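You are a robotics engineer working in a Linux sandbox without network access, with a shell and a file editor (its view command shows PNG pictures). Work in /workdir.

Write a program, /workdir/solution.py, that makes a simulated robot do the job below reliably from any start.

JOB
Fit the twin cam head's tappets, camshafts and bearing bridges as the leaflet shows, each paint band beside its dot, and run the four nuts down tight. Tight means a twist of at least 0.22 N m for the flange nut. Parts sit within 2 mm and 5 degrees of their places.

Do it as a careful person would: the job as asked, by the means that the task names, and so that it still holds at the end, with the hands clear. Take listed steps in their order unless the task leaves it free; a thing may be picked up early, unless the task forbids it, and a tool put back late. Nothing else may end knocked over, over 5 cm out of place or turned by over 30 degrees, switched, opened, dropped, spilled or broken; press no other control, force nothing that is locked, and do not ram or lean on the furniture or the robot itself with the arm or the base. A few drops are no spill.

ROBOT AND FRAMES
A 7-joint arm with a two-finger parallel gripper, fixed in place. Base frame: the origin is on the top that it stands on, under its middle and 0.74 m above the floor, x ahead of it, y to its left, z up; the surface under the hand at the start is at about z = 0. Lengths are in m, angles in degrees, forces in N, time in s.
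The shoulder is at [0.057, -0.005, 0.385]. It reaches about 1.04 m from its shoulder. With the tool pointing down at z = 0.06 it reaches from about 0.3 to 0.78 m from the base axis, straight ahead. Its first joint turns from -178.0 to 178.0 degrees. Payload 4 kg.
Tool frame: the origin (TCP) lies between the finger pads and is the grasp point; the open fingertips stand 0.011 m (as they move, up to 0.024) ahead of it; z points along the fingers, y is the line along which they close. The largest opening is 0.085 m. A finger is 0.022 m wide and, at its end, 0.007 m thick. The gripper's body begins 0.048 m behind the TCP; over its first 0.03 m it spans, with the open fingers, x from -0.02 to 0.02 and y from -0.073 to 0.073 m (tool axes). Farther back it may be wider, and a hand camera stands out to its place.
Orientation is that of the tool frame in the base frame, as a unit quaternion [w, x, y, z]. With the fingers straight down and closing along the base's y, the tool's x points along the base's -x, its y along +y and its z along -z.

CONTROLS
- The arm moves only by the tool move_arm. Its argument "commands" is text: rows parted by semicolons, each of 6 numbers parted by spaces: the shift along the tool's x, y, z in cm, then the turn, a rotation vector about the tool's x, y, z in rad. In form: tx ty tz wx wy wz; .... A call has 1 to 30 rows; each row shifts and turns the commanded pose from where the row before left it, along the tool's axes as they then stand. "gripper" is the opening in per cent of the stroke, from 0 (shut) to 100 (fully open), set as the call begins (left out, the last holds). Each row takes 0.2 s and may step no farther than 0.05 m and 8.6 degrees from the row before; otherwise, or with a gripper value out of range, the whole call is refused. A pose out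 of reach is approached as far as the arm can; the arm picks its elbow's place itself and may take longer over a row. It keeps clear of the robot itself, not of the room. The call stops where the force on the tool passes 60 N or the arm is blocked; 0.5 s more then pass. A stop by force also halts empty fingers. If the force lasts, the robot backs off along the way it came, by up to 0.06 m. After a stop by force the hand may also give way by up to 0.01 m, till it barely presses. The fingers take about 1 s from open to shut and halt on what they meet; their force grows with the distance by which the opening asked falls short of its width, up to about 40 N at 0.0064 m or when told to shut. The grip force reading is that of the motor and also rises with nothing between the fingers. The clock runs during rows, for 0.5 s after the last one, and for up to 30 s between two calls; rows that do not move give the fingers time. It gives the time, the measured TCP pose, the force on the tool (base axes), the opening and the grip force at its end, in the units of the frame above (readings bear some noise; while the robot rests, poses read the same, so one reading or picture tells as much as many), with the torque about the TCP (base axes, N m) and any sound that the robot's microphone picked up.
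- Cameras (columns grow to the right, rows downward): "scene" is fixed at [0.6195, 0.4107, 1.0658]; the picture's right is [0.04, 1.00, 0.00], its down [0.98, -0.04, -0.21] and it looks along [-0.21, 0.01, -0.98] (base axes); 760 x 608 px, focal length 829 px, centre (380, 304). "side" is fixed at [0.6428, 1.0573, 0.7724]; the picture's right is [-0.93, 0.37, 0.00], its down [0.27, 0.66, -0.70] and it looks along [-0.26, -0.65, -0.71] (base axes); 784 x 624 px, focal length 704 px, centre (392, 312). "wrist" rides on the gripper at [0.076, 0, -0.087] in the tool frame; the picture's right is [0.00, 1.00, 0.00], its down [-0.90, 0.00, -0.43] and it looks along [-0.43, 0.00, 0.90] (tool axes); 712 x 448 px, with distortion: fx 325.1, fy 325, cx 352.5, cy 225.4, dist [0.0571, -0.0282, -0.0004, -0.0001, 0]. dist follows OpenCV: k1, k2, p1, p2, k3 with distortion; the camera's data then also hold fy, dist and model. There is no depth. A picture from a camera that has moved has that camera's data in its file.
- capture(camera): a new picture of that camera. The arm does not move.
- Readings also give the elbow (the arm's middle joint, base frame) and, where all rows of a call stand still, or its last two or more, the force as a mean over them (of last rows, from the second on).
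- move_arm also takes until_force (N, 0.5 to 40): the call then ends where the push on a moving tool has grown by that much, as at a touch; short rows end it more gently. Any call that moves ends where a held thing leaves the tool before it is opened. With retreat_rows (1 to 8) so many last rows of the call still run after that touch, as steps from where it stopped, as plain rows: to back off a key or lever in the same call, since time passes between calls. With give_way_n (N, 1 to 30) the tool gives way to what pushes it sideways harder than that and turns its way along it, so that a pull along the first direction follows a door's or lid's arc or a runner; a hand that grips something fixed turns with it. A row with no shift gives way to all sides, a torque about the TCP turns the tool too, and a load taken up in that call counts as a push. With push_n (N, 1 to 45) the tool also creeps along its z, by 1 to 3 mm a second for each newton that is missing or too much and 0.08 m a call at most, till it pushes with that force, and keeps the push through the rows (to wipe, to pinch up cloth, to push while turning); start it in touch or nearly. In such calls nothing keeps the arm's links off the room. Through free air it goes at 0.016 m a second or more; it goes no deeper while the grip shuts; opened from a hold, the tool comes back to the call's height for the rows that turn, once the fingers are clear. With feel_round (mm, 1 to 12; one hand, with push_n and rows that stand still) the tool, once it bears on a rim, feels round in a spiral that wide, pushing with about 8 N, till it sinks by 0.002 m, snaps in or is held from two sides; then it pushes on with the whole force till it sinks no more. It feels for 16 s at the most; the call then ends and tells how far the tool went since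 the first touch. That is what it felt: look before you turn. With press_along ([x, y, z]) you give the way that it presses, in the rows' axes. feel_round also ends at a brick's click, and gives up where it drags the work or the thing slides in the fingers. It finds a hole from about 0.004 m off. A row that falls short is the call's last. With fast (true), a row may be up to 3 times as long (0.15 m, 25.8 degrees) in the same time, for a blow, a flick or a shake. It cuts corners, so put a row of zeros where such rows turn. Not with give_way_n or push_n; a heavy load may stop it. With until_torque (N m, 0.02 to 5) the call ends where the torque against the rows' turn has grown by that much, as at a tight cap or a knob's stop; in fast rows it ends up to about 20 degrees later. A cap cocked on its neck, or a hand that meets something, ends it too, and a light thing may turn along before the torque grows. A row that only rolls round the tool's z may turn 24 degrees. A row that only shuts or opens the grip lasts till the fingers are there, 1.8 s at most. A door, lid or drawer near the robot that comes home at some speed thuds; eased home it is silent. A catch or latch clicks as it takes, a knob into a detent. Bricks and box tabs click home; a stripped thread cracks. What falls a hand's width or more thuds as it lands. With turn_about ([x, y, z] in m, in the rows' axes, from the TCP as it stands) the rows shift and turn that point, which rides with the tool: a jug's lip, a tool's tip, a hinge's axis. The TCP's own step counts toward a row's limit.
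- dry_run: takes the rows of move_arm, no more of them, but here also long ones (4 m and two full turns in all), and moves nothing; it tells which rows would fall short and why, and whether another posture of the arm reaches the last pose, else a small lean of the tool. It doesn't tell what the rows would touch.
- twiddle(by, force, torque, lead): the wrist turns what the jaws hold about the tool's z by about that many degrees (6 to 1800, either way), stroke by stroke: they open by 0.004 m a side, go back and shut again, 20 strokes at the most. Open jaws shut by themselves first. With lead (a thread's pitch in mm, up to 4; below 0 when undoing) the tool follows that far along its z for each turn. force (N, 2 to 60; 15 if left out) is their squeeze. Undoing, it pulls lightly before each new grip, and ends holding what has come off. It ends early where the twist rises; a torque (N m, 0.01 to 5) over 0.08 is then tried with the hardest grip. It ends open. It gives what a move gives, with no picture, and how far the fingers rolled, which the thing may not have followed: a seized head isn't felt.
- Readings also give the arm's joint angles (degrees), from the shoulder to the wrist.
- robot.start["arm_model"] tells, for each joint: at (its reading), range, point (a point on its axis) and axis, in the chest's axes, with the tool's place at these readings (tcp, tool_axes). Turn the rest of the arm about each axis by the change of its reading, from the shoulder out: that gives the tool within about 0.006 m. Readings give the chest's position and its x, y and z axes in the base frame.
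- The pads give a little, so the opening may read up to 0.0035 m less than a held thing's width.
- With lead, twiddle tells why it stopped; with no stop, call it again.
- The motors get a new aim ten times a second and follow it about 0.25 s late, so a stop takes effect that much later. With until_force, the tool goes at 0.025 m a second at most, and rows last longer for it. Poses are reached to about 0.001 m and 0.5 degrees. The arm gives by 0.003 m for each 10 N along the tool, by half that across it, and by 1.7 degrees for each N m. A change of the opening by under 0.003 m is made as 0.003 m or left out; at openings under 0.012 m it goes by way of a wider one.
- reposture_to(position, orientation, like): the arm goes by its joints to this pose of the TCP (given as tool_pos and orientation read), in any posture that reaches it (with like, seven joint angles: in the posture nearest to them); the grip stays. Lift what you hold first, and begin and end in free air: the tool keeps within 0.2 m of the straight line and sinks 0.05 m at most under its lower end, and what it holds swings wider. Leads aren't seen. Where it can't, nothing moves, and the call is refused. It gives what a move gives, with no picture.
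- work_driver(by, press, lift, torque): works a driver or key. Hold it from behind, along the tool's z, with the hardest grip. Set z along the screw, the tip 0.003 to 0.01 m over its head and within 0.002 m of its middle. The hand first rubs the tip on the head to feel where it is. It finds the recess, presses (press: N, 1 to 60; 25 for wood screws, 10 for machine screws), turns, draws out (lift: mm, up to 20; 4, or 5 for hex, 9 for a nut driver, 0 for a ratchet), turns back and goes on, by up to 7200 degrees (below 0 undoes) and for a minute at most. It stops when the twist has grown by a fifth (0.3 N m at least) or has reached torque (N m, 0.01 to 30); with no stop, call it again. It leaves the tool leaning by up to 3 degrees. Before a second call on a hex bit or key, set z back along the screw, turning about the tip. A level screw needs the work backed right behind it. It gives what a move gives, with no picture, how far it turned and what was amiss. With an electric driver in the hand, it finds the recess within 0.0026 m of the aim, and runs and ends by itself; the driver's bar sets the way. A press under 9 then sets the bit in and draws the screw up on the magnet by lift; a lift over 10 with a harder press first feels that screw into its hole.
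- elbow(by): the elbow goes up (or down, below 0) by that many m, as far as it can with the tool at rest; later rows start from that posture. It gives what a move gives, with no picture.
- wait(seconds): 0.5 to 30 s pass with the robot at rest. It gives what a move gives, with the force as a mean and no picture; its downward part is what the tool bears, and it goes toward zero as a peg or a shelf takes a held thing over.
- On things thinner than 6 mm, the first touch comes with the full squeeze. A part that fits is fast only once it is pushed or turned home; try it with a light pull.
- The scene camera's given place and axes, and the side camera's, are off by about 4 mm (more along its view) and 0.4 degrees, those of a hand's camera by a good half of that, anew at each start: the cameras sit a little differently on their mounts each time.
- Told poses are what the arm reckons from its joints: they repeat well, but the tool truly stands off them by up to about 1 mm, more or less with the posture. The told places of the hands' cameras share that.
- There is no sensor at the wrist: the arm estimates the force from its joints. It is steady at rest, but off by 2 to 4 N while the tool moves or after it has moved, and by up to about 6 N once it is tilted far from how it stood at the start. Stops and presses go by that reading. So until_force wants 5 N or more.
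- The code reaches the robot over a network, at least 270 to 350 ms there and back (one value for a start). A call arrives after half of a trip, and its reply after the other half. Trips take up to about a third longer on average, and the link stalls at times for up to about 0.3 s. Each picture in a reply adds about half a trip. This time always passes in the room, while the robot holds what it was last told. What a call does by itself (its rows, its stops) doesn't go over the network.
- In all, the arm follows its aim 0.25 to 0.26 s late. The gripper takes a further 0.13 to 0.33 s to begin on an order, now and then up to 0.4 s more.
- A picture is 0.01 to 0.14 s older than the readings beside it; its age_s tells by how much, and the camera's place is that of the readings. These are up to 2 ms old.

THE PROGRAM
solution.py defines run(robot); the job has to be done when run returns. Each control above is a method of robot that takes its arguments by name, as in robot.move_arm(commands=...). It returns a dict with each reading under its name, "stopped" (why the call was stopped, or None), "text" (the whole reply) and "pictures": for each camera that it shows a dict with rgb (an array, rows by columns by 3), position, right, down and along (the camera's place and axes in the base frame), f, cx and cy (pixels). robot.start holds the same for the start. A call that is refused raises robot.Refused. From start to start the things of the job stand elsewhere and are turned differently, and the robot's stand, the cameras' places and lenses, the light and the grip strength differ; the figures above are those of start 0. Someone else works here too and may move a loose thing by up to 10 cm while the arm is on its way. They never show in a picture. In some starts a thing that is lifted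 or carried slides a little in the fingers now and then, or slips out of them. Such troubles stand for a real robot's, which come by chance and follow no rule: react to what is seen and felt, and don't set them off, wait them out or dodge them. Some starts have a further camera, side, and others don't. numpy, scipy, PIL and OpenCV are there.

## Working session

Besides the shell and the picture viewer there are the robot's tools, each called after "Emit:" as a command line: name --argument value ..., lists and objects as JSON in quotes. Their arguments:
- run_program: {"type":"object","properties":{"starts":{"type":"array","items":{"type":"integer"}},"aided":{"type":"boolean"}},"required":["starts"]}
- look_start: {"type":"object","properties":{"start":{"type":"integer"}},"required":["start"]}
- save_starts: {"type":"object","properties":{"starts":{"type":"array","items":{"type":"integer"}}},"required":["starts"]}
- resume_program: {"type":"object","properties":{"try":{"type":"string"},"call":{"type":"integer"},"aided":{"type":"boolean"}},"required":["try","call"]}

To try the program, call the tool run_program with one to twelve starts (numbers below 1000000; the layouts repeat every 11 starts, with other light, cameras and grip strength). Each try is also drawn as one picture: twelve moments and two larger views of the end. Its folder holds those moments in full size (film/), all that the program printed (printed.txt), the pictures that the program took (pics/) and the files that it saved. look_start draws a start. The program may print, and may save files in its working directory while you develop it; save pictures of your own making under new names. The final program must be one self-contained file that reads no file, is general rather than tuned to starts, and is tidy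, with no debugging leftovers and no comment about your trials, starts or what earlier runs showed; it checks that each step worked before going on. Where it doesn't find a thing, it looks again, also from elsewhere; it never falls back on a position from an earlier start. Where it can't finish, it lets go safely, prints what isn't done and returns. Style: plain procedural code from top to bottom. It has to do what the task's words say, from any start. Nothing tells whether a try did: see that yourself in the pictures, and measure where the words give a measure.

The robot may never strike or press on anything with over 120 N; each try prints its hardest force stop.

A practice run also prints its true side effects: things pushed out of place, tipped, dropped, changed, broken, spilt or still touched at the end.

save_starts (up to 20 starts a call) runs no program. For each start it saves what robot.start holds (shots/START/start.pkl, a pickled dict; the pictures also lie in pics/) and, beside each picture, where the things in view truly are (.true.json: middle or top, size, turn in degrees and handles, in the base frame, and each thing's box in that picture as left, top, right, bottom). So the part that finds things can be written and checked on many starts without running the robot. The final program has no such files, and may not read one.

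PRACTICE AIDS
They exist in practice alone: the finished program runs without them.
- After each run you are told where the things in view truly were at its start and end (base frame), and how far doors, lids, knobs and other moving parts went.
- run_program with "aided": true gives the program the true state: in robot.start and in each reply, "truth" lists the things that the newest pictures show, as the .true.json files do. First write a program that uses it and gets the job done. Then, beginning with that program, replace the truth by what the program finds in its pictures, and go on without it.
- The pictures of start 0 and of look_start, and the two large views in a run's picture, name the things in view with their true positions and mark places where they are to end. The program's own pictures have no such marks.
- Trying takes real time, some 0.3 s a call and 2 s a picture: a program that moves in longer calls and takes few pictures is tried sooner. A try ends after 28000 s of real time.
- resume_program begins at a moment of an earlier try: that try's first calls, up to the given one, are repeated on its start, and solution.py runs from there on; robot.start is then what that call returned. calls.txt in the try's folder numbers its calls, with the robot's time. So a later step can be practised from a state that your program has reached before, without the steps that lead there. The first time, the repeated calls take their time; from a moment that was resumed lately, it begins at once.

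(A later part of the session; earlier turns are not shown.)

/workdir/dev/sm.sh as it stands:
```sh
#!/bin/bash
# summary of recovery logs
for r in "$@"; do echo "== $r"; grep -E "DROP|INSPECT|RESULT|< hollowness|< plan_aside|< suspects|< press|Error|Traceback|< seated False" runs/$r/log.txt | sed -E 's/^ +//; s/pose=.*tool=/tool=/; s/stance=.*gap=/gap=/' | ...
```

Emit:
run_program --starts '[10,13,27,28,30,31,37,40,39,41]' --aided true

```text
start 10: the program ran to its end; ended at 1207 s after 654 calls; force stops 0; side effects: none; picture: runs/022_start10/film.png
truly, at the start (base frame, m): twin cam head middle [0.321, 0.405, 0.058], turned 175.0 degrees; inlet tappet middle [0.719, 0.319, 0.017], turned -177.0 degrees; inlet tappet middle [0.669, 0.316, 0.017], turned -177.0 degrees; inlet tappet middle [0.619, 0.313, 0.017], turned -177.0 degrees; inlet tappet middle [0.57, 0.31, 0.017], turned -177.0 degrees; inlet camshaft middle [0.033, 0.323, 0.032], turned -169.0 degrees; exhaust tappet middle [0.716, 0.374, 0.017], turned -177.0 degrees; exhaust tappet middle [0.666, 0.371, 0.017], turned -177.0 degrees; exhaust tappet middle [0.616, 0.368, 0.017], turned -177.0 degrees; exhaust tappet middle [0.566, 0.365, 0.017], turned -177.0 degrees; exhaust camshaft middle [0.022, 0.378, 0.032], turned -169.0 degrees; bearing bridge middle [0.058, 0.427, 0.014], turned 101.0 degrees; bearing bridge middle [0.052, 0.46, 0.014], turned 101.0 degrees; flange nut middle [0.713, 0.429, 0.015], turned -177.0 degrees; flange nut middle [0.663, 0.426, 0.015], turned -177.0 degrees; flange nut middle [0.613, 0.423, 0.015], turned -177.0 degrees
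truly, at the end (base frame, m): twin cam head middle [0.327, 0.414, 0.058], turned 174.0 degrees; inlet tappet middle [0.249, 0.394, 0.058], turned 27.0 degrees; inlet tappet middle [0.289, 0.39, 0.058], turned -152.0 degrees; inlet tappet middle [0.358, 0.382, 0.058], turned -152.0 degrees; inlet tappet middle [0.399, 0.378, 0.058], turned -1.0 degrees; inlet camshaft middle [0.317, 0.386, 0.086], turned 174.0 degrees; exhaust tappet middle [0.255, 0.45, 0.058], turned 4.0 degrees; exhaust tappet middle [0.295, 0.445, 0.058], turned -125.0 degrees; exhaust tappet middle [0.364, 0.438, 0.058], turned -153.0 degrees; exhaust tappet middle [0.405, 0.433, 0.058], turned 0.0 degrees; exhaust camshaft middle [0.323, 0.442, 0.086], turned 174.0 degrees; bearing bridge middle [0.429, 0.403, 0.095], turned -6.0 degrees; bearing bridge middle [0.225, 0.425, 0.095], turned 174.0 degrees; flange nut middle [0.219, 0.378, 0.108], turned -145.0 degrees; flange nut middle [0.229, 0.472, 0.108], turned 126.0 degrees; flange nut middle [0.424, 0.355, 0.108], turned -144.0 degrees
robot time 1207, calls 654, pics 141, real 2105

start 13: the program ran to its end; ended at 1126 s after 587 calls; force stops 0; side effects: none; picture: runs/022_start13/film.png
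truly, at the start (base frame, m): twin cam head middle [0.343, 0.312, 0.058], turned 169.0 degrees; inlet tappet middle [0.736, 0.28, 0.017], turned -167.0 degrees; inlet tappet middle [0.688, 0.269, 0.017], turned -167.0 degrees; inlet tappet middle [0.639, 0.258, 0.017], turned -167.0 degrees; inlet tappet middle [0.59, 0.246, 0.017], turned -167.0 degrees; inlet camshaft middle [0.036, 0.265, 0.032], turned 172.0 degrees; exhaust tappet middle [0.724, 0.334, 0.017], turned -167.0 degrees; exhaust tappet middle [0.675, 0.323, 0.017], turned -167.0 degrees; exhaust tappet middle [0.627, 0.311, 0.017], turned -167.0 degrees; exhaust tappet middle [0.578, 0.3, 0.017], turned -167.0 degrees; exhaust camshaft middle [0.043, 0.32, 0.032], turned 172.0 degrees; bearing bridge middle [0.094, 0.353, 0.014], turned 82.0 degrees; bearing bridge middle [0.099, 0.387, 0.014], turned 82.0 degrees; flange nut middle [0.711, 0.388, 0.015], turned -167.0 degrees; flange nut middle [0.663, 0.376, 0.015], turned -167.0 degrees; flange nut middle [0.614, 0.365, 0.015], turned -167.0 degrees
truly, at the end (base frame, m): twin cam head middle [0.35, 0.32, 0.058], turned 167.0 degrees; inlet tappet middle [0.27, 0.311, 0.058], turned 29.0 degrees; inlet tappet middle [0.31, 0.301, 0.058], turned -150.0 degrees; inlet tappet middle [0.377, 0.285, 0.058], turned -151.0 degrees; inlet tappet middle [0.417, 0.276, 0.058], turned -3.0 degrees; inlet camshaft middle [0.336, 0.295, 0.086], turned 167.0 degrees; exhaust tappet middle [0.283, 0.365, 0.058], turned -3.0 degrees; exhaust tappet middle [0.323, 0.356, 0.058], turned -126.0 degrees; exhaust tappet middle [0.39, 0.34, 0.058], turned -152.0 degrees; exhaust tappet middle [0.43, 0.33, 0.058], turned -4.0 degrees; exhaust camshaft middle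 [0.349, 0.349, 0.086], turned 167.0 degrees; bearing bridge middle [0.45, 0.297, 0.095], turned -13.0 degrees; bearing bridge middle [0.25, 0.345, 0.095], turned 167.0 degrees; flange nut middle [0.239, 0.298, 0.108], turned -148.0 degrees; flange nut middle [0.261, 0.39, 0.108], turned 123.0 degrees; flange nut middle [0.439, 0.25, 0.108], turned 154.0 degrees
robot time 1126, calls 587, pics 141, real 1848

start 27: the program ran to its end; ended at 1392 s after 717 calls; force stops 0; side effects: none; picture: runs/022_start27/film.png
truly, at the start (base frame, m): twin cam head middle [0.363, 0.289, 0.058], turned 156.0 degrees; inlet tappet middle [0.333, -0.07, 0.017], turned 101.0 degrees; inlet tappet middle [0.324, -0.021, 0.017], turned 101.0 degrees; inlet tappet middle [0.314, 0.028, 0.017], turned 101.0 degrees; inlet tappet middle [0.304, 0.077, 0.017], turned 101.0 degrees; inlet camshaft middle [0.317, 0.645, 0.032], turned 97.0 degrees; exhaust tappet middle [0.387, -0.059, 0.017], turned 101.0 degrees; exhaust tappet middle [0.378, -0.01, 0.017], turned 101.0 degrees; exhaust tappet middle [0.368, 0.039, 0.017], turned 101.0 degrees; exhaust tappet middle [0.358, 0.088, 0.017], turned 101.0 degrees; exhaust camshaft middle [0.373, 0.652, 0.032], turned 97.0 degrees; bearing bridge middle [0.418, 0.612, 0.014], turned 7.0 degrees; bearing bridge middle [0.452, 0.616, 0.014], turned 7.0 degrees; flange nut middle [0.441, -0.049, 0.015], turned 101.0 degrees; flange nut middle [0.432, 0.0, 0.015], turned 101.0 degrees; flange nut middle [0.422, 0.049, 0.015], turned 101.0 degrees
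truly, at the end (base frame, m): twin cam head middle [0.369, 0.293, 0.058], turned 155.0 degrees; inlet tappet middle [0.289, 0.3, 0.058], turned 76.0 degrees; inlet tappet middle [0.326, 0.283, 0.058], turned 139.0 degrees; inlet tappet middle [0.388, 0.253, 0.058], turned 137.0 degrees; inlet tappet middle [0.425, 0.236, 0.058], turned 103.0 degrees; inlet camshaft middle [0.35, 0.271, 0.086], turned 155.0 degrees; exhaust tappet middle [0.313, 0.351, 0.058], turned 76.0 degrees; exhaust tappet middle [0.35, 0.333, 0.058], turned -176.0 degrees; exhaust tappet middle [0.412, 0.304, 0.058], turned 139.0 degrees; exhaust tappet middle [0.449, 0.287, 0.058], turned -104.0 degrees; exhaust camshaft middle [0.373, 0.322, 0.086], turned 155.0 degrees; bearing bridge middle [0.463, 0.25, 0.095], turned -25.0 degrees; bearing bridge middle [0.276, 0.337, 0.095], turned 155.0 degrees; flange nut middle [0.255, 0.294, 0.108], turned 142.0 degrees; flange nut middle [0.296, 0.38, 0.108], turned 172.0 degrees; flange nut middle [0.442, 0.207, 0.108], turned 142.0 degrees
robot time 1391, calls 717, pics 179, real 2145

start 28: the program ran to its end; ended at 1280 s after 694 calls; force stops 0; side effects: none; picture: runs/022_start28/film.png
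truly, at the start (base frame, m): twin cam head middle [0.353, 0.415, 0.058], turned 159.0 degrees; inlet tappet middle [0.747, 0.35, 0.017], turned -161.0 degrees; inlet tappet middle [0.7, 0.333, 0.017], turned -161.0 degrees; inlet tappet middle [0.653, 0.317, 0.017], turned -161.0 degrees; inlet tappet middle [0.606, 0.301, 0.017], turned -161.0 degrees; inlet camshaft middle [0.028, 0.326, 0.032], turned 165.0 degrees; exhaust tappet middle [0.729, 0.402, 0.017], turned -161.0 degrees; exhaust tappet middle [0.682, 0.385, 0.017], turned -161.0 degrees; exhaust tappet middle [0.635, 0.369, 0.017], turned -161.0 degrees; exhaust tappet middle [0.588, 0.352, 0.017], turned -161.0 degrees; exhaust camshaft middle [0.042, 0.38, 0.032], turned 165.0 degrees; bearing bridge middle [0.096, 0.407, 0.014], turned 75.0 degrees; bearing bridge middle [0.105, 0.44, 0.014], turned 75.0 degrees; flange nut middle [0.711, 0.454, 0.015], turned -161.0 degrees; flange nut middle [0.664, 0.437, 0.015], turned -161.0 degrees; flange nut middle [0.617, 0.421, 0.015], turned -161.0 degrees
truly, at the end (base frame, m): twin cam head middle [0.386, 0.442, 0.058], turned 153.0 degrees; inlet tappet middle [0.306, 0.451, 0.058], turned -66.0 degrees; inlet tappet middle [0.343, 0.433, 0.058], turned -144.0 degrees; inlet tappet middle [0.405, 0.402, 0.058], turned -144.0 degrees; inlet tappet middle [0.441, 0.383, 0.058], turned -8.0 degrees; inlet camshaft middle [0.368, 0.42, 0.086], turned 153.0 degrees; exhaust tappet middle [0.332, 0.502, 0.058], turned 9.0 degrees; exhaust tappet middle [0.368, 0.483, 0.058], turned -129.0 degrees; exhaust tappet middle [0.43, 0.452, 0.058], turned -140.0 degrees; exhaust tappet middle [0.466, 0.433, 0.058], turned -9.0 degrees; exhaust camshaft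 middle [0.393, 0.47, 0.086], turned 153.0 degrees; bearing bridge middle [0.295, 0.489, 0.095], turned 153.0 degrees; bearing bridge middle [0.479, 0.396, 0.095], turned -27.0 degrees; flange nut middle [0.273, 0.447, 0.108], turned -159.0 degrees; flange nut middle [0.316, 0.531, 0.108], turned 172.0 degrees; flange nut middle [0.457, 0.353, 0.108], turned 143.0 degrees
robot time 1280, calls 694, pics 147, real 2359

start 30: the program ran to its end; ended at 1138 s after 618 calls; force stops 0; side effects: none; picture: runs/022_start30/film.png
truly, at the start (base frame, m): twin cam head middle [0.244, 0.327, 0.058], turned 78.0 degrees; inlet tappet middle [0.698, 0.304, 0.017], turned -160.0 degrees; inlet tappet middle [0.651, 0.287, 0.017], turned -160.0 degrees; inlet tappet middle [0.604, 0.27, 0.017], turned -160.0 degrees; inlet tappet middle [0.556, 0.253, 0.017], turned -160.0 degrees; inlet camshaft middle [-0.013, 0.25, 0.032], turned 174.0 degrees; exhaust tappet middle [0.679, 0.356, 0.017], turned -160.0 degrees; exhaust tappet middle [0.632, 0.339, 0.017], turned -160.0 degrees; exhaust tappet middle [0.585, 0.322, 0.017], turned -160.0 degrees; exhaust tappet middle [0.538, 0.305, 0.017], turned -160.0 degrees; exhaust camshaft middle [-0.008, 0.305, 0.032], turned 174.0 degrees; bearing bridge middle [0.042, 0.34, 0.014], turned 84.0 degrees; bearing bridge middle [0.045, 0.374, 0.014], turned 84.0 degrees; flange nut middle [0.661, 0.407, 0.015], turned -160.0 degrees; flange nut middle [0.614, 0.391, 0.015], turned -160.0 degrees; flange nut middle [0.567, 0.374, 0.015], turned -160.0 degrees
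truly, at the end (base frame, m): twin cam head middle [0.248, 0.325, 0.058], turned 78.0 degrees; inlet tappet middle [0.237, 0.405, 0.058], turned -82.0 degrees; inlet tappet middle [0.228, 0.365, 0.058], turned -129.0 degrees; inlet tappet middle [0.213, 0.297, 0.058], turned -137.0 degrees; inlet tappet middle [0.204, 0.257, 0.058], turned -83.0 degrees; inlet camshaft middle [0.222, 0.338, 0.086], turned 78.0 degrees; exhaust tappet middle [0.291, 0.393, 0.058], turned -140.0 degrees; exhaust tappet middle [0.283, 0.353, 0.058], turned -95.0 degrees; exhaust tappet middle [0.268, 0.285, 0.058], turned -140.0 degrees; exhaust tappet middle [0.259, 0.245, 0.058], turned -129.0 degrees; exhaust camshaft middle [0.276, 0.326, 0.086], turned 78.0 degrees; bearing bridge middle [0.226, 0.224, 0.095], turned 78.0 degrees; bearing bridge middle [0.27, 0.425, 0.095], turned 78.0 degrees; flange nut middle [0.223, 0.436, 0.108], turned 119.0 degrees; flange nut middle [0.316, 0.416, 0.108], turned -119.0 degrees; flange nut middle [0.179, 0.235, 0.108], turned -150.0 degrees
robot time 1138, calls 618, pics 138, real 1915

start 31: the program ran to its end; ended at 1625 s after 690 calls; force stops 0; side effects: none; picture: runs/022_start31/film.png
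truly, at the start (base frame, m): twin cam head middle [0.476, 0.002, 0.058], turned 5.0 degrees; inlet tappet middle [0.707, -0.306, 0.017], turned 144.0 degrees; inlet tappet middle [0.666, -0.277, 0.017], turned 144.0 degrees; inlet tappet middle [0.626, -0.248, 0.017], turned 144.0 degrees; inlet tappet middle [0.585, -0.218, 0.017], turned 144.0 degrees; inlet camshaft middle [0.196, 0.183, 0.032], turned 139.0 degrees; exhaust tappet middle [0.739, -0.262, 0.017], turned 144.0 degrees; exhaust tappet middle [0.699, -0.233, 0.017], turned 144.0 degrees; exhaust tappet middle [0.658, -0.203, 0.017], turned 144.0 degrees; exhaust tappet middle [0.618, -0.174, 0.017], turned 144.0 degrees; exhaust camshaft middle [0.233, 0.225, 0.032], turned 139.0 degrees; bearing bridge middle [0.293, 0.225, 0.014], turned 49.0 degrees; bearing bridge middle [0.316, 0.25, 0.014], turned 49.0 degrees; flange nut middle [0.771, -0.218, 0.015], turned 144.0 degrees; flange nut middle [0.731, -0.188, 0.015], turned 144.0 degrees; flange nut middle [0.69, -0.159, 0.015], turned 144.0 degrees
truly, at the end (base frame, m): twin cam head middle [0.476, 0.002, 0.058], turned 5.0 degrees; inlet tappet middle [0.549, 0.036, 0.058], turned -143.0 degrees; inlet tappet middle [0.508, 0.033, 0.058], turned 164.0 degrees; inlet tappet middle [0.44, 0.027, 0.058], turned 174.0 degrees; inlet tappet middle [0.399, 0.024, 0.058], turned -105.0 degrees; inlet camshaft middle [0.196, 0.183, 0.032], turned 139.0 degrees; exhaust tappet middle [0.739, -0.262, 0.017], turned 144.0 degrees; exhaust tappet middle [0.698, -0.232, 0.017], turned 144.0 degrees; exhaust tappet middle [0.658, -0.203, 0.017], turned 144.0 degrees; exhaust tappet middle [0.618, -0.173, 0.017], turned 144.0 degrees; exhaust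 camshaft middle [0.233, 0.225, 0.032], turned 139.0 degrees; bearing bridge middle [0.293, 0.225, 0.014], turned 49.0 degrees; bearing bridge middle [0.316, 0.25, 0.014], turned 49.0 degrees; flange nut middle [0.771, -0.217, 0.015], turned 144.0 degrees; flange nut middle [0.731, -0.188, 0.015], turned 144.0 degrees; flange nut middle [0.69, -0.158, 0.015], turned 144.0 degrees
Not done: the inlet tappet at x = 75 mm, y = 28 mm on the head.
Not done: the exhaust tappet at x = -75 mm, y = -28 mm on the head.
Not done: the exhaust tappet at x = -34 mm, y = -28 mm on the head.
Not done: the exhaust tappet at x = 34 mm, y = -28 mm on the head.
Not done: the exhaust tappet at x = 75 mm, y = -28 mm on the head.
Not done: the inlet camshaft at x = 0 mm, y = 28 mm on the head.
Not done: the exhaust camshaft at x = 0 mm, y = -28 mm on the head.
Not done: the bridge at x = -102 mm, y = 0 mm on the head.
Not done: the bridge at x = 102 mm, y = 0 mm on the head.
Not done: the nut at x = -102 mm, y = -47 mm on the head.
Not done: the nut at x = -102 mm, y = 47 mm on the head.
Not done: the nut at x = 102 mm, y = -47 mm on the head.
Not done: the nut at x = 102 mm, y = 47 mm on the head.
robot time 1625, calls 690, pics 243, real 1847

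start 37: the program ran to its end; ended at 1111 s after 584 calls; force stops 0; side effects: none; picture: runs/022_start37/film.png
truly, at the start (base frame, m): twin cam head middle [0.338, 0.327, 0.058], turned -102.0 degrees; inlet tappet middle [0.708, 0.281, 0.017], turned -179.0 degrees; inlet tappet middle [0.658, 0.28, 0.017], turned -179.0 degrees; inlet tappet middle [0.608, 0.278, 0.017], turned -179.0 degrees; inlet tappet middle [0.558, 0.277, 0.017], turned -179.0 degrees; inlet camshaft middle [0.014, 0.28, 0.032], turned -172.0 degrees; exhaust tappet middle [0.706, 0.336, 0.017], turned -179.0 degrees; exhaust tappet middle [0.656, 0.335, 0.017], turned -179.0 degrees; exhaust tappet middle [0.606, 0.333, 0.017], turned -179.0 degrees; exhaust tappet middle [0.556, 0.332, 0.017], turned -179.0 degrees; exhaust camshaft middle [0.006, 0.335, 0.032], turned -172.0 degrees; bearing bridge middle [0.045, 0.381, 0.014], turned 98.0 degrees; bearing bridge middle [0.04, 0.415, 0.014], turned 98.0 degrees; flange nut middle [0.705, 0.391, 0.015], turned -179.0 degrees; flange nut middle [0.655, 0.39, 0.015], turned -179.0 degrees; flange nut middle [0.605, 0.388, 0.015], turned -179.0 degrees
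truly, at the end (base frame, m): twin cam head middle [0.336, 0.328, 0.058], turned -102.0 degrees; inlet tappet middle [0.348, 0.249, 0.058], turned -100.0 degrees; inlet tappet middle [0.356, 0.288, 0.058], turned -159.0 degrees; inlet tappet middle [0.371, 0.356, 0.058], turned -159.0 degrees; inlet tappet middle [0.38, 0.396, 0.058], turned -157.0 degrees; inlet camshaft middle [0.362, 0.315, 0.086], turned -102.0 degrees; exhaust tappet middle [0.293, 0.26, 0.058], turned 23.0 degrees; exhaust tappet middle [0.302, 0.3, 0.058], turned -111.0 degrees; exhaust tappet middle [0.316, 0.368, 0.058], turned -157.0 degrees; exhaust tappet middle [0.325, 0.408, 0.058], turned 80.0 degrees; exhaust camshaft middle [0.308, 0.327, 0.086], turned -102.0 degrees; bearing bridge middle [0.358, 0.429, 0.095], turned 78.0 degrees; bearing bridge middle [0.314, 0.228, 0.095], turned 78.0 degrees; flange nut middle [0.361, 0.217, 0.108], turned -145.0 degrees; flange nut middle [0.268, 0.238, 0.108], turned -113.0 degrees; flange nut middle [0.405, 0.419, 0.108], turned -174.0 degrees
robot time 1111, calls 584, pics 139, real 1919

start 40: the program ran to its end; ended at 1142 s after 592 calls; force stops 0; side effects: none; picture: runs/022_start40/film.png
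truly, at the start (base frame, m): twin cam head middle [0.259, 0.321, 0.058], turned -107.0 degrees; inlet tappet middle [0.674, 0.251, 0.017], turned 170.0 degrees; inlet tappet middle [0.625, 0.26, 0.017], turned 170.0 degrees; inlet tappet middle [0.575, 0.268, 0.017], turned 170.0 degrees; inlet tappet middle [0.526, 0.277, 0.017], turned 170.0 degrees; inlet camshaft middle [-0.023, 0.271, 0.032], turned -177.0 degrees; exhaust tappet middle [0.683, 0.305, 0.017], turned 170.0 degrees; exhaust tappet middle [0.634, 0.314, 0.017], turned 170.0 degrees; exhaust tappet middle [0.585, 0.322, 0.017], turned 170.0 degrees; exhaust tappet middle [0.536, 0.331, 0.017], turned 170.0 degrees; exhaust camshaft middle [-0.026, 0.327, 0.032], turned -177.0 degrees; bearing bridge middle [0.017, 0.37, 0.014], turned 93.0 degrees; bearing bridge middle [0.015, 0.404, 0.014], turned 93.0 degrees; flange nut middle [0.693, 0.359, 0.015], turned 170.0 degrees; flange nut middle [0.643, 0.368, 0.015], turned 170.0 degrees; flange nut middle [0.594, 0.377, 0.015], turned 170.0 degrees
truly, at the end (base frame, m): twin cam head middle [0.259, 0.321, 0.058], turned -107.0 degrees; inlet tappet middle [0.263, 0.241, 0.058], turned -179.0 degrees; inlet tappet middle [0.275, 0.28, 0.058], turned -165.0 degrees; inlet tappet middle [0.296, 0.346, 0.058], turned -118.0 degrees; inlet tappet middle [0.308, 0.385, 0.058], turned -119.0 degrees; inlet camshaft middle [0.284, 0.306, 0.086], turned -107.0 degrees; exhaust tappet middle [0.209, 0.258, 0.058], turned -120.0 degrees; exhaust tappet middle [0.222, 0.297, 0.058], turned -165.0 degrees; exhaust tappet middle [0.242, 0.363, 0.058], turned -165.0 degrees; exhaust tappet middle [0.255, 0.402, 0.058], turned -165.0 degrees; exhaust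 camshaft middle [0.23, 0.323, 0.086], turned -107.0 degrees; bearing bridge middle [0.29, 0.42, 0.095], turned 73.0 degrees; bearing bridge middle [0.228, 0.224, 0.095], turned 73.0 degrees; flange nut middle [0.273, 0.209, 0.108], turned -34.0 degrees; flange nut middle [0.183, 0.237, 0.108], turned 148.0 degrees; flange nut middle [0.335, 0.406, 0.108], turned 177.0 degrees
robot time 1142, calls 592, pics 139, real 1952

start 39: the program ran to its end; ended at 1269 s after 632 calls; force stops 0; side effects: none; picture: runs/022_start39/film.png
truly, at the start (base frame, m): twin cam head middle [0.353, 0.415, 0.058], turned 159.0 degrees; inlet tappet middle [0.747, 0.35, 0.017], turned -161.0 degrees; inlet tappet middle [0.7, 0.333, 0.017], turned -161.0 degrees; inlet tappet middle [0.653, 0.317, 0.017], turned -161.0 degrees; inlet tappet middle [0.606, 0.301, 0.017], turned -161.0 degrees; inlet camshaft middle [0.028, 0.326, 0.032], turned 165.0 degrees; exhaust tappet middle [0.729, 0.402, 0.017], turned -161.0 degrees; exhaust tappet middle [0.682, 0.385, 0.017], turned -161.0 degrees; exhaust tappet middle [0.635, 0.369, 0.017], turned -161.0 degrees; exhaust tappet middle [0.588, 0.352, 0.017], turned -161.0 degrees; exhaust camshaft middle [0.042, 0.38, 0.032], turned 165.0 degrees; bearing bridge middle [0.096, 0.407, 0.014], turned 75.0 degrees; bearing bridge middle [0.105, 0.44, 0.014], turned 75.0 degrees; flange nut middle [0.711, 0.454, 0.015], turned -161.0 degrees; flange nut middle [0.664, 0.437, 0.015], turned -161.0 degrees; flange nut middle [0.617, 0.421, 0.015], turned -161.0 degrees
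truly, at the end (base frame, m): twin cam head middle [0.362, 0.423, 0.058], turned 158.0 degrees; inlet tappet middle [0.282, 0.425, 0.058], turned -60.0 degrees; inlet tappet middle [0.32, 0.41, 0.058], turned -137.0 degrees; inlet tappet middle [0.384, 0.384, 0.058], turned -138.0 degrees; inlet tappet middle [0.422, 0.369, 0.058], turned -5.0 degrees; inlet camshaft middle [0.345, 0.399, 0.086], turned 158.0 degrees; exhaust tappet middle [0.303, 0.477, 0.058], turned 9.0 degrees; exhaust tappet middle [0.341, 0.462, 0.058], turned -123.0 degrees; exhaust tappet middle [0.405, 0.436, 0.058], turned -134.0 degrees; exhaust tappet middle [0.442, 0.42, 0.058], turned -6.0 degrees; exhaust camshaft middle [0.366, 0.451, 0.086], turned 158.0 degrees; bearing bridge middle [0.267, 0.462, 0.095], turned 158.0 degrees; bearing bridge middle [0.458, 0.384, 0.095], turned -22.0 degrees; flange nut middle [0.249, 0.417, 0.108], turned -156.0 degrees; flange nut middle [0.284, 0.505, 0.108], turned 114.0 degrees; flange nut middle [0.44, 0.34, 0.108], turned -125.0 degrees
robot time 1268, calls 632, pics 157, real 2014

start 41: the program ran to its end; ended at 1756 s after 813 calls; force stops 0; side effects: none; picture: runs/022_start41/film.png
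truly, at the start (base frame, m): twin cam head middle [0.244, 0.327, 0.058], turned 78.0 degrees; inlet tappet middle [0.698, 0.303, 0.017], turned -160.0 degrees; inlet tappet middle [0.651, 0.287, 0.017], turned -160.0 degrees; inlet tappet middle [0.604, 0.27, 0.017], turned -160.0 degrees; inlet tappet middle [0.557, 0.253, 0.017], turned -160.0 degrees; inlet camshaft middle [-0.013, 0.25, 0.032], turned 174.0 degrees; exhaust tappet middle [0.679, 0.355, 0.017], turned -160.0 degrees; exhaust tappet middle [0.632, 0.338, 0.017], turned -160.0 degrees; exhaust tappet middle [0.585, 0.322, 0.017], turned -160.0 degrees; exhaust tappet middle [0.538, 0.305, 0.017], turned -160.0 degrees; exhaust camshaft middle [-0.007, 0.305, 0.032], turned 174.0 degrees; bearing bridge middle [0.042, 0.34, 0.014], turned 84.0 degrees; bearing bridge middle [0.045, 0.374, 0.014], turned 84.0 degrees; flange nut middle [0.661, 0.407, 0.015], turned -160.0 degrees; flange nut middle [0.614, 0.39, 0.015], turned -160.0 degrees; flange nut middle [0.567, 0.374, 0.015], turned -160.0 degrees
truly, at the end (base frame, m): twin cam head middle [0.244, 0.327, 0.058], turned 78.0 degrees; inlet tappet middle [0.232, 0.407, 0.058], turned -80.0 degrees; inlet tappet middle [0.224, 0.367, 0.058], turned -127.0 degrees; inlet tappet middle [0.21, 0.299, 0.058], turned -127.0 degrees; inlet tappet middle [0.202, 0.259, 0.058], turned -83.0 degrees; inlet camshaft middle [-0.011, 0.249, 0.032], turned 174.0 degrees; exhaust tappet middle [0.287, 0.396, 0.058], turned -142.0 degrees; exhaust tappet middle [0.279, 0.355, 0.058], turned -93.0 degrees; exhaust tappet middle [0.265, 0.288, 0.058], turned -137.0 degrees; exhaust tappet middle [0.257, 0.248, 0.058], turned -128.0 degrees; exhaust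 camshaft middle [-0.007, 0.305, 0.032], turned 174.0 degrees; bearing bridge middle [0.042, 0.341, 0.014], turned 84.0 degrees; bearing bridge middle [0.045, 0.374, 0.014], turned 84.0 degrees; flange nut middle [0.661, 0.407, 0.015], turned -161.0 degrees; flange nut middle [0.613, 0.39, 0.015], turned -161.0 degrees; flange nut middle [0.566, 0.373, 0.015], turned -161.0 degrees
Not done: the inlet camshaft at x = 0 mm, y = 28 mm on the head.
Not done: the exhaust camshaft at x = 0 mm, y = -28 mm on the head.
Not done: the bridge at x = -102 mm, y = 0 mm on the head.
Not done: the bridge at x = 102 mm, y = 0 mm on the head.
Not done: the nut at x = -102 mm, y = -47 mm on the head.
Not done: the nut at x = -102 mm, y = 47 mm on the head.
Not done: the nut at x = 102 mm, y = -47 mm on the head.
Not done: the nut at x = 102 mm, y = 47 mm on the head.
robot time 1756, calls 813, pics 200, real 2209
```

```bash
cd /workdir; for s in 10 13 27 28 30 31 37 39 40 41; do echo "== $s: $(grep -c 'left the tool' runs/022_start$s/log.txt) lost, $(grep -c 'elbow' runs/022_start$s/log.txt) elbow, $(grep -c 'dry would' runs/022_start$s/log.txt) dry, $(grep -c '> find_part' runs/022_start$s/log.txt) searches, $(grep -c '> find_nut_again' runs/022_start$s/log.txt) nut again, $(grep -c '> press' runs/022_start$s/log.txt) press"; done; grep -h elbow runs/022_start{10,13,27}/log.txt | cut -c1-200 | head; W=200 dev/sm.sh 022_start27 022_start39 022_start31 022_start41 | head -70
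```

```text
== 10: 0 lost, 1 elbow, 0 dry, 0 searches, 0 nut again, 0 press
== 13: 0 lost, 1 elbow, 8 dry, 0 searches, 0 nut again, 0 press
== 27: 2 lost, 0 elbow, 0 dry, 3 searches, 0 nut again, 1 press
== 28: 0 lost, 1 elbow, 0 dry, 0 searches, 0 nut again, 1 press
== 30: 0 lost, 1 elbow, 45 dry, 0 searches, 0 nut again, 1 press
== 31: 0 lost, 10 elbow, 0 dry, 14 searches, 0 nut again, 1 press
== 37: 0 lost, 2 elbow, 1 dry, 0 searches, 0 nut again, 0 press
== 39: 0 lost, 2 elbow, 0 dry, 1 searches, 0 nut again, 2 press
== 40: 0 lost, 2 elbow, 6 dry, 0 searches, 0 nut again, 0 press
== 41: 1 lost, 15 elbow, 142 dry, 14 searches, 0 nut again, 0 press
  #226 elbow [288.1 225.9 657. ] -> [140.1 169.  762.2] tool moved [ 0.1 -0.3 -0.3] j7 129  chest position: [-0.0, 0.0, 0.3847] chest axes: [[1.0, 0.0, 0.0], [0.0, 1.0, 0.0], [0.0, 0.0, 1.0]]
  #234 elbow [314.2 245.  614. ] -> [ 92.  114.  788.7] tool moved [ 0.4 -0.2  0.2] j7 138  position: [0.0001, -0.0002, 0.3849] chest axes: [[1.0, 0.0, 0.0], [0.0, 1.0, 0.0], [0.0, 0.0, 1.0]]
== 022_start27
INSPECT inlet camshaft #217 got [313.6 635.8  37.1] tilt13 truth [312. 643.  36.] y102 tilt12
< plan_aside  {price=1.992 tool=<[310.2 642.6  46.2] y101.6 l[  3.8 -12. ]> width=0.02 rank=0 miss=0 gap=0.032}
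INSPECT inlet camshaft #254 got [321.2 637.9  36.5] tilt28 truth [320. 645.  35.] y101 tilt30
< plan_aside  {price=3.056 tool=<[321.1 644.9  44.7] y-80.4 l[-7. -8.]> width=0.02 rank=0 miss=0 gap=0.032}
INSPECT inlet camshaft #280 got [317.7 639.2  33.1] tilt16 truth [317. 646.  32.] y97 tilt15
INSPECT bridge #365 got [418.1 612.3  14. ] tilt0 truth [418. 612.  14.] y7 tilt0
< press  0.0001353
== 022_start39
INSPECT exhaust camshaft #258 got [ 49.3 378.   33.4] tilt8 truth [ 42. 380.  32.] y165 tilt2
< press  -0.000332
< press  -7.418e-05
== 022_start31
< press  0.00474
< suspects  [[544.2  39.2  66. ] [422.7   8.   70. ] [501.   38.1  70. ]]
INSPECT inlet tappet #131 got False truth [549.  36.  58.] y-143 tilt0
INSPECT inlet tappet #144 got False truth [440.  27.  58.] y174 tilt0
< hollowness  0.9932
INSPECT inlet tappet #157 got False truth [508.  33.  58.] y164 tilt0
< suspects  [[549.1  37.9  59.7] [374.7  44.1  69. ] [583.2 -22.8  70.5]]
< hollowness  1.008
INSPECT inlet tappet #184 got [550.1  36.4  58.7] tilt0 truth [549.  36.  58.] y-143 tilt0
< plan_aside  None
< suspects  [[544.7  37.7  66. ] [423.1   7.7  69. ] [421.8 313.5  12. ]]
< hollowness  1.017
INSPECT inlet tappet #215 got [549.2  37.7  60. ] tilt0 truth [549.  36.  58.] y-143 tilt0
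< plan_aside  None
< suspects  [[544.8  38.   66. ] [423.6   7.9  69. ] [498.8  32.9  73. ]]
< hollowness  1.017
INSPECT inlet tappet #246 got [548.8  37.5  60. ] tilt0 truth [549.  36.  58.] y-143 tilt0
< plan_aside  None
< suspects  [[550.4  36.3  57.8] [422.6   8.1  68. ] [499.   35.2  71. ]]
< hollowness  0.8892
INSPECT inlet tappet #276 got [549.4  37.8  59.8] tilt0 truth [549.  36.  58.] y-143 tilt0
< plan_aside  None
< suspects  [[548.4  38.2  59.7] [423.7   7.9  70. ] [498.   34.9  72. ]]
< hollowness  1.009
INSPECT inlet tappet #307 got [550.   36.8  57.7] tilt1 truth [549.  36.  58.] y-143 tilt0
< plan_aside  None
< suspects  [[547.8  35.3  71.2] [424.4   7.5  70. ] [499.6  33.   73. ]]
< hollowness  1.031
INSPECT inlet tappet #337 got [550.2  36.6  57.5] tilt1 truth [549.  36.  58.] y-143 tilt0
< plan_aside  None
< suspects  [[545.8  35.   72. ] [424.    8.4  71. ] [500.1  37.4  70. ]]
< hollowness  0.9645
INSPECT inlet tappet #368 got [550.5  36.6  57.3] tilt3 truth [549.  36.  58.] y-143 tilt0
< plan_aside  None
< suspects  [[544.3  39.   66. ] [423.8   8.3  71. ] [499.9  37.1  70. ]]
< hollowness  1.016
INSPECT inlet tappet #398 got [548.8  37.5  60. ] tilt0 truth [549.  36.  58.] y-143 tilt0
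< plan_aside  None
< suspects  [[545.3  37.4  66. ] [423.6   8.4  70. ] [499.8  32.9  73. ]]
< hollowness  1.015
INSPECT inlet tappet #429 got [549.3  37.9  60. ] tilt0 truth [549.  36.  58.] y-143 tilt0
< plan_aside  None
< suspects  [[545.   37.9  66. ] [422.4   7.9  70. ] [498.6  35.4  71. ]]
INSPECT inlet tappet #460 got False truth [549.  36.  58.] y-143 tilt0
INSPECT inlet tappet #473 got False truth [440.  27.  58.] y174 tilt0
< hollowness  0.9954
INSPECT inlet tappet #486 got False truth [508.  33.  58.] y164 tilt0
< suspects  [[548.7  38.2  59.4] [584.5 -22.6  72.8] [511.7 236.4  15.8]]
< hollowness  1.004
INSPECT inlet tappet #513 got [549.2  38.2  59.4] tilt0 truth [549.  36.  58.] y-143 tilt0
< plan_aside  None
< suspects  [[544.4  37.   66. ] [424.3   7.9  70. ] [499.2  35.4  71. ]]
INSPECT inlet tappet #544 got False truth [549.  36.  58.] y-143 tilt0
INSPECT inlet tappet #557 got False truth [440.  27.  58.] y174 tilt0
< hollowness  1.004
INSPECT inlet tappet #570 got False truth [508.  33.  58.] y164 tilt0
< suspects  [[548.6  38.2  59.3] [583.4 -25.6  75. ] [406.3  49.9  66. ]]
```

```bash
cd /workdir && n=$(grep -n "> press" runs/022_start31/log.txt | head -1 | cut -d: -f1); sed -n "$((n-38)),$((n+14))p" runs/022_start31/log.txt | cut -c1-250 | sed -E 's/^ +//'
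```

```text
< height_over  -0.001461
< seated  True
< fit_part  True
> fit_part inlet tappet <[75. 28. 70.] y0.0>
#79 t128.6 1r <[509.7  34.2 126.3] y-40.6 l[-0.1 -0.1]> e[0.5 0.4 0. ] F[ 2.8 -0.7 -1.3] T-0.03 g36.3/0 j7 -75 gap=0.037 
< plan_for  {grip=<[-1.2  0.   6.8] y0.0 l[3. 0.]> take=<[ 707.6 -305.4   29. ] y-60.0> put=<[75. 28. 70.] y0.0>}
> pick {inlet tappet <[ 707.6 -305.4   29. ] y-0.0> n48 s1.00 m0.83 d[0.  0.4 0. ] [-0.  0. -0.]} {grip=<[-1.2  0.   6.8] y0.0 l[3. 0.]> take=<[ 707.6 -305.4   29. ] y-60.0> put=<[75. 28. 70.] y0.0>}
#82 t133.2 14r <[ 706.8 -303.9  169. ] y-59.7 l[ 2.9 -0. ]> e[-0.2  0.4 -1. ] F[ 0.2 -0.6  0. ] T-0.06 g36.3/0 j7 -44  
#83 pic wrist settle[-0.3  0.   0.2] e[-0.3  0.3 -0.3]
< fit pick {inlet tappet <[ 707.4 -305.6   29.2] y-60.0> n48 s1.00 m0.78 d[ 0.1 -0.2  0.2] [-0.  0.  0.]}
#84 t135.5 4r <[ 707.6 -304.4   81. ] y-59.7 l[ 3.  -0.1]> e[0.8 0.2 0.1] F[1.6 0.2 1.1] T0.06 g36.3/0 j7 -45  
#85 pic wrist settle[-0.3  0.1  0.2] e[0.2 0.1 0.1]
< fit pick {inlet tappet <[ 707.3 -305.8   29.4] y-60.0> n96 s1.00 m0.77 d[ 0.1 -0.2  0.4] [-0.  0. -0.]}
#86 t139.3 12r <[ 707.5 -304.    35.3] y-59.7 l[ 3.  -0.1]> e[ 0.8  0.8 -0.5] F[ 1.  -1.1 -0.7] T0.05 g36.3/0 j7 -45 until_force=7 
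< lower_to  -0.0005293
#87 t140.9 1r <[ 707.6 -304.1   35.8] y-59.7 l[ 3.1 -0.1]> e[ 0.9  0.7 -0. ] F[ 0.7 -1.4 -0.4] T0.01 g27.9/32 j7 -45 gap=0 
< pick  True
> insert {grip=<[-1.2  0.   6.8] y0.0 l[3. 0.]> take=<[ 707.6 -305.4   29. ] y-60.0> put=<[75. 28. 70.] y0.0>}
#88 t145.2 16r <[547.7  38.4 170.3] y5.0 l[ 3.1 -0. ]> e[-0.3  0.3  0.3] F[ 3.5 -1.  -2. ] T0.01 g27.6/33 j7 -34  
#89 pic wrist settle[ 0.  -0.1  0.3] e[-0.1  0.1  0.3]
< fit measure_held {inlet tappet <[548.2  37.2 163.8] y4.8> n12 s0.48 m0.44 d[-1.  -0.1 -0. ] [ 0. -0.  0.]}
< fit measure_held {inlet tappet <[549.1  37.5 164.7] y4.8> n14 s0.56 m0.47 d[-0.   0.1  0.9] [ 0. -0. -0.]}
< fit track_head {head <[477.4   2.9   0. ] y4.8> n183 s0.94 m0.64 d[ 0.5 -0.1  0. ] [-0.  0.  0.]}
#90 t147.3 3r <[548.7  38.  108.7] y5.2 l[ 3.3 -0. ]> e[ 0.3 -0.1 -0.1] F[ 2.5 -0.6  0.1] T-0.12 g27.6/33 j7 -39  
#91 pic wrist settle[ 0.2 -0.2 -0.1] e[ 0.2 -0.2 -0.1]
< fit track_head {head <[477.2   2.8   0. ] y4.8> n63 s0.79 m0.55 d[-0.2 -0.1  0. ] [ 0. -0.  0.]}
#92 t149.2 3r <[548.3  39.   97.7] y5.2 l[ 3.3 -0. ]> e[ 0.1  1.  -0.1] F[ 1.9 -1.5  1.4] T-0.02 g27.6/33 j7 -39 until_force=8 
< lower_to  -7.467e-05
#93 t150.7 3r <[548.6  37.3  86.6] y5.0 l[ 3.3 -0.3]> e[ 0.4 -0.7 -0.2] F[ 2.3 -3.2  1.1] T0.06 g27.6/32 j7 -40 until_force=8 
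< lower_to  -0.0002039
< insert  True
#94 t152.1 1r <[548.9  38.3  86.5] y5.0 l[ 2.8 -0. ]> e[ 0.7  0.3 -0.3] F[ 1.7 -1.5 -0.2] T-0.01 g32.4/0 j7 -40 gap=0.0324 
#95 t153.4 2r <[548.9  38.3 126.8] y5.0 l[ 3.1 -0. ]> e[ 0.7  0.3 -0. ] F[ 0.8 -0.3 -1.8] T0.00 g32.4/0 j7 -37  
> seated inlet tappet {grip=<[-1.2  0.   6.8] y0.0 l[3. 0.]> take=<[ 707.6 -305.4   29. ] y-60.0> put=<[75. 28. 70.] y0.0>}
#96 pic wrist settle[-0.6  0.4 -0.2] e[ 0.1  0.4 -0.1]
< fit track_head {head <[477.6   3.1   0. ] y4.8> n109 s0.79 m0.53 d[ 0.4  0.3 -0. ] [-0.  0.  0.]}
< fit height_over {inlet tappet <[549.9  38.1  77.8] y4.8> n26 s0.54 m0.40 d[-0.   0.7  7.8] [0. 0. 0.]}
< height_over  None
> press inlet tappet {grip=<[-1.2  0.   6.8] y0.0 l[3. 0.]> take=<[ 707.6 -305.4   29. ] y-60.0> put=<[75. 28. 70.] y0.0>}
#97 t155.6 1r <[548.1  38.4 126.7] y5.0 l[ 3. -0.]> e[-0.1  0.2 -0. ] F[ 0.5 -0.5 -1.4] T0.01 g0.0/24 j7 -37 gap=0 
#98 t157.2 4r <[559.5  37.7 170.7] y5.0 l[ 3. -0.]> e[-0.2 -0.5  0.7] F[2.6 0.1 0.1] T0.02 g0.0/24 j7 -33  
#99 t160.8 14r <[559.7  38.6 113.7] y5.0 l[ 3. -0.]> e[-0.   0.4 -0.7] F[0.8 0.4 0.1] T0.00 g0.0/24 j7 -37 until_force=14 
< lower_to  -0.0006595
#100 t163.1 7r <[559.2  38.5  99.1] y5.0 l[ 3. -0.]> e[-0.5  0.3 12.7] F[-0.3 -0.5  1.1] T-0.01 g0.0/24 j7 -38 until_force=16 stopped in row 7: the force on the tool changed by as much as was asked; the commanded pose now lies on the ro
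< lower_to  0.01274
#101 t164.6 3r <[559.9  38.3 138.6] y5.0 l[ 3.1 -0. ]> e[ 0.2  0.  -0.5] F[ 1.8 -1.2 -0.9] T-0.13 g0.0/24 j7 -35  
< press  0.00474
< seated  False
> find_part inlet tappet [559.9  38.3   0. ]
> find_head
#102 t166.6 6r <[473.7   2.4 246.1] y1.0 l[ 0.1 -0. ]> e[-0.8 -0.7 -0.5] F[ 2.6  0.  -0.5] T0.10 g0.0/24 j7 -29  
#103 pic wrist settle[ 0.7  0.4 -0.5] e[-0.  -0.1 -0. ]
< head_in  <[477.2   3.    0. ] y4.9>
```

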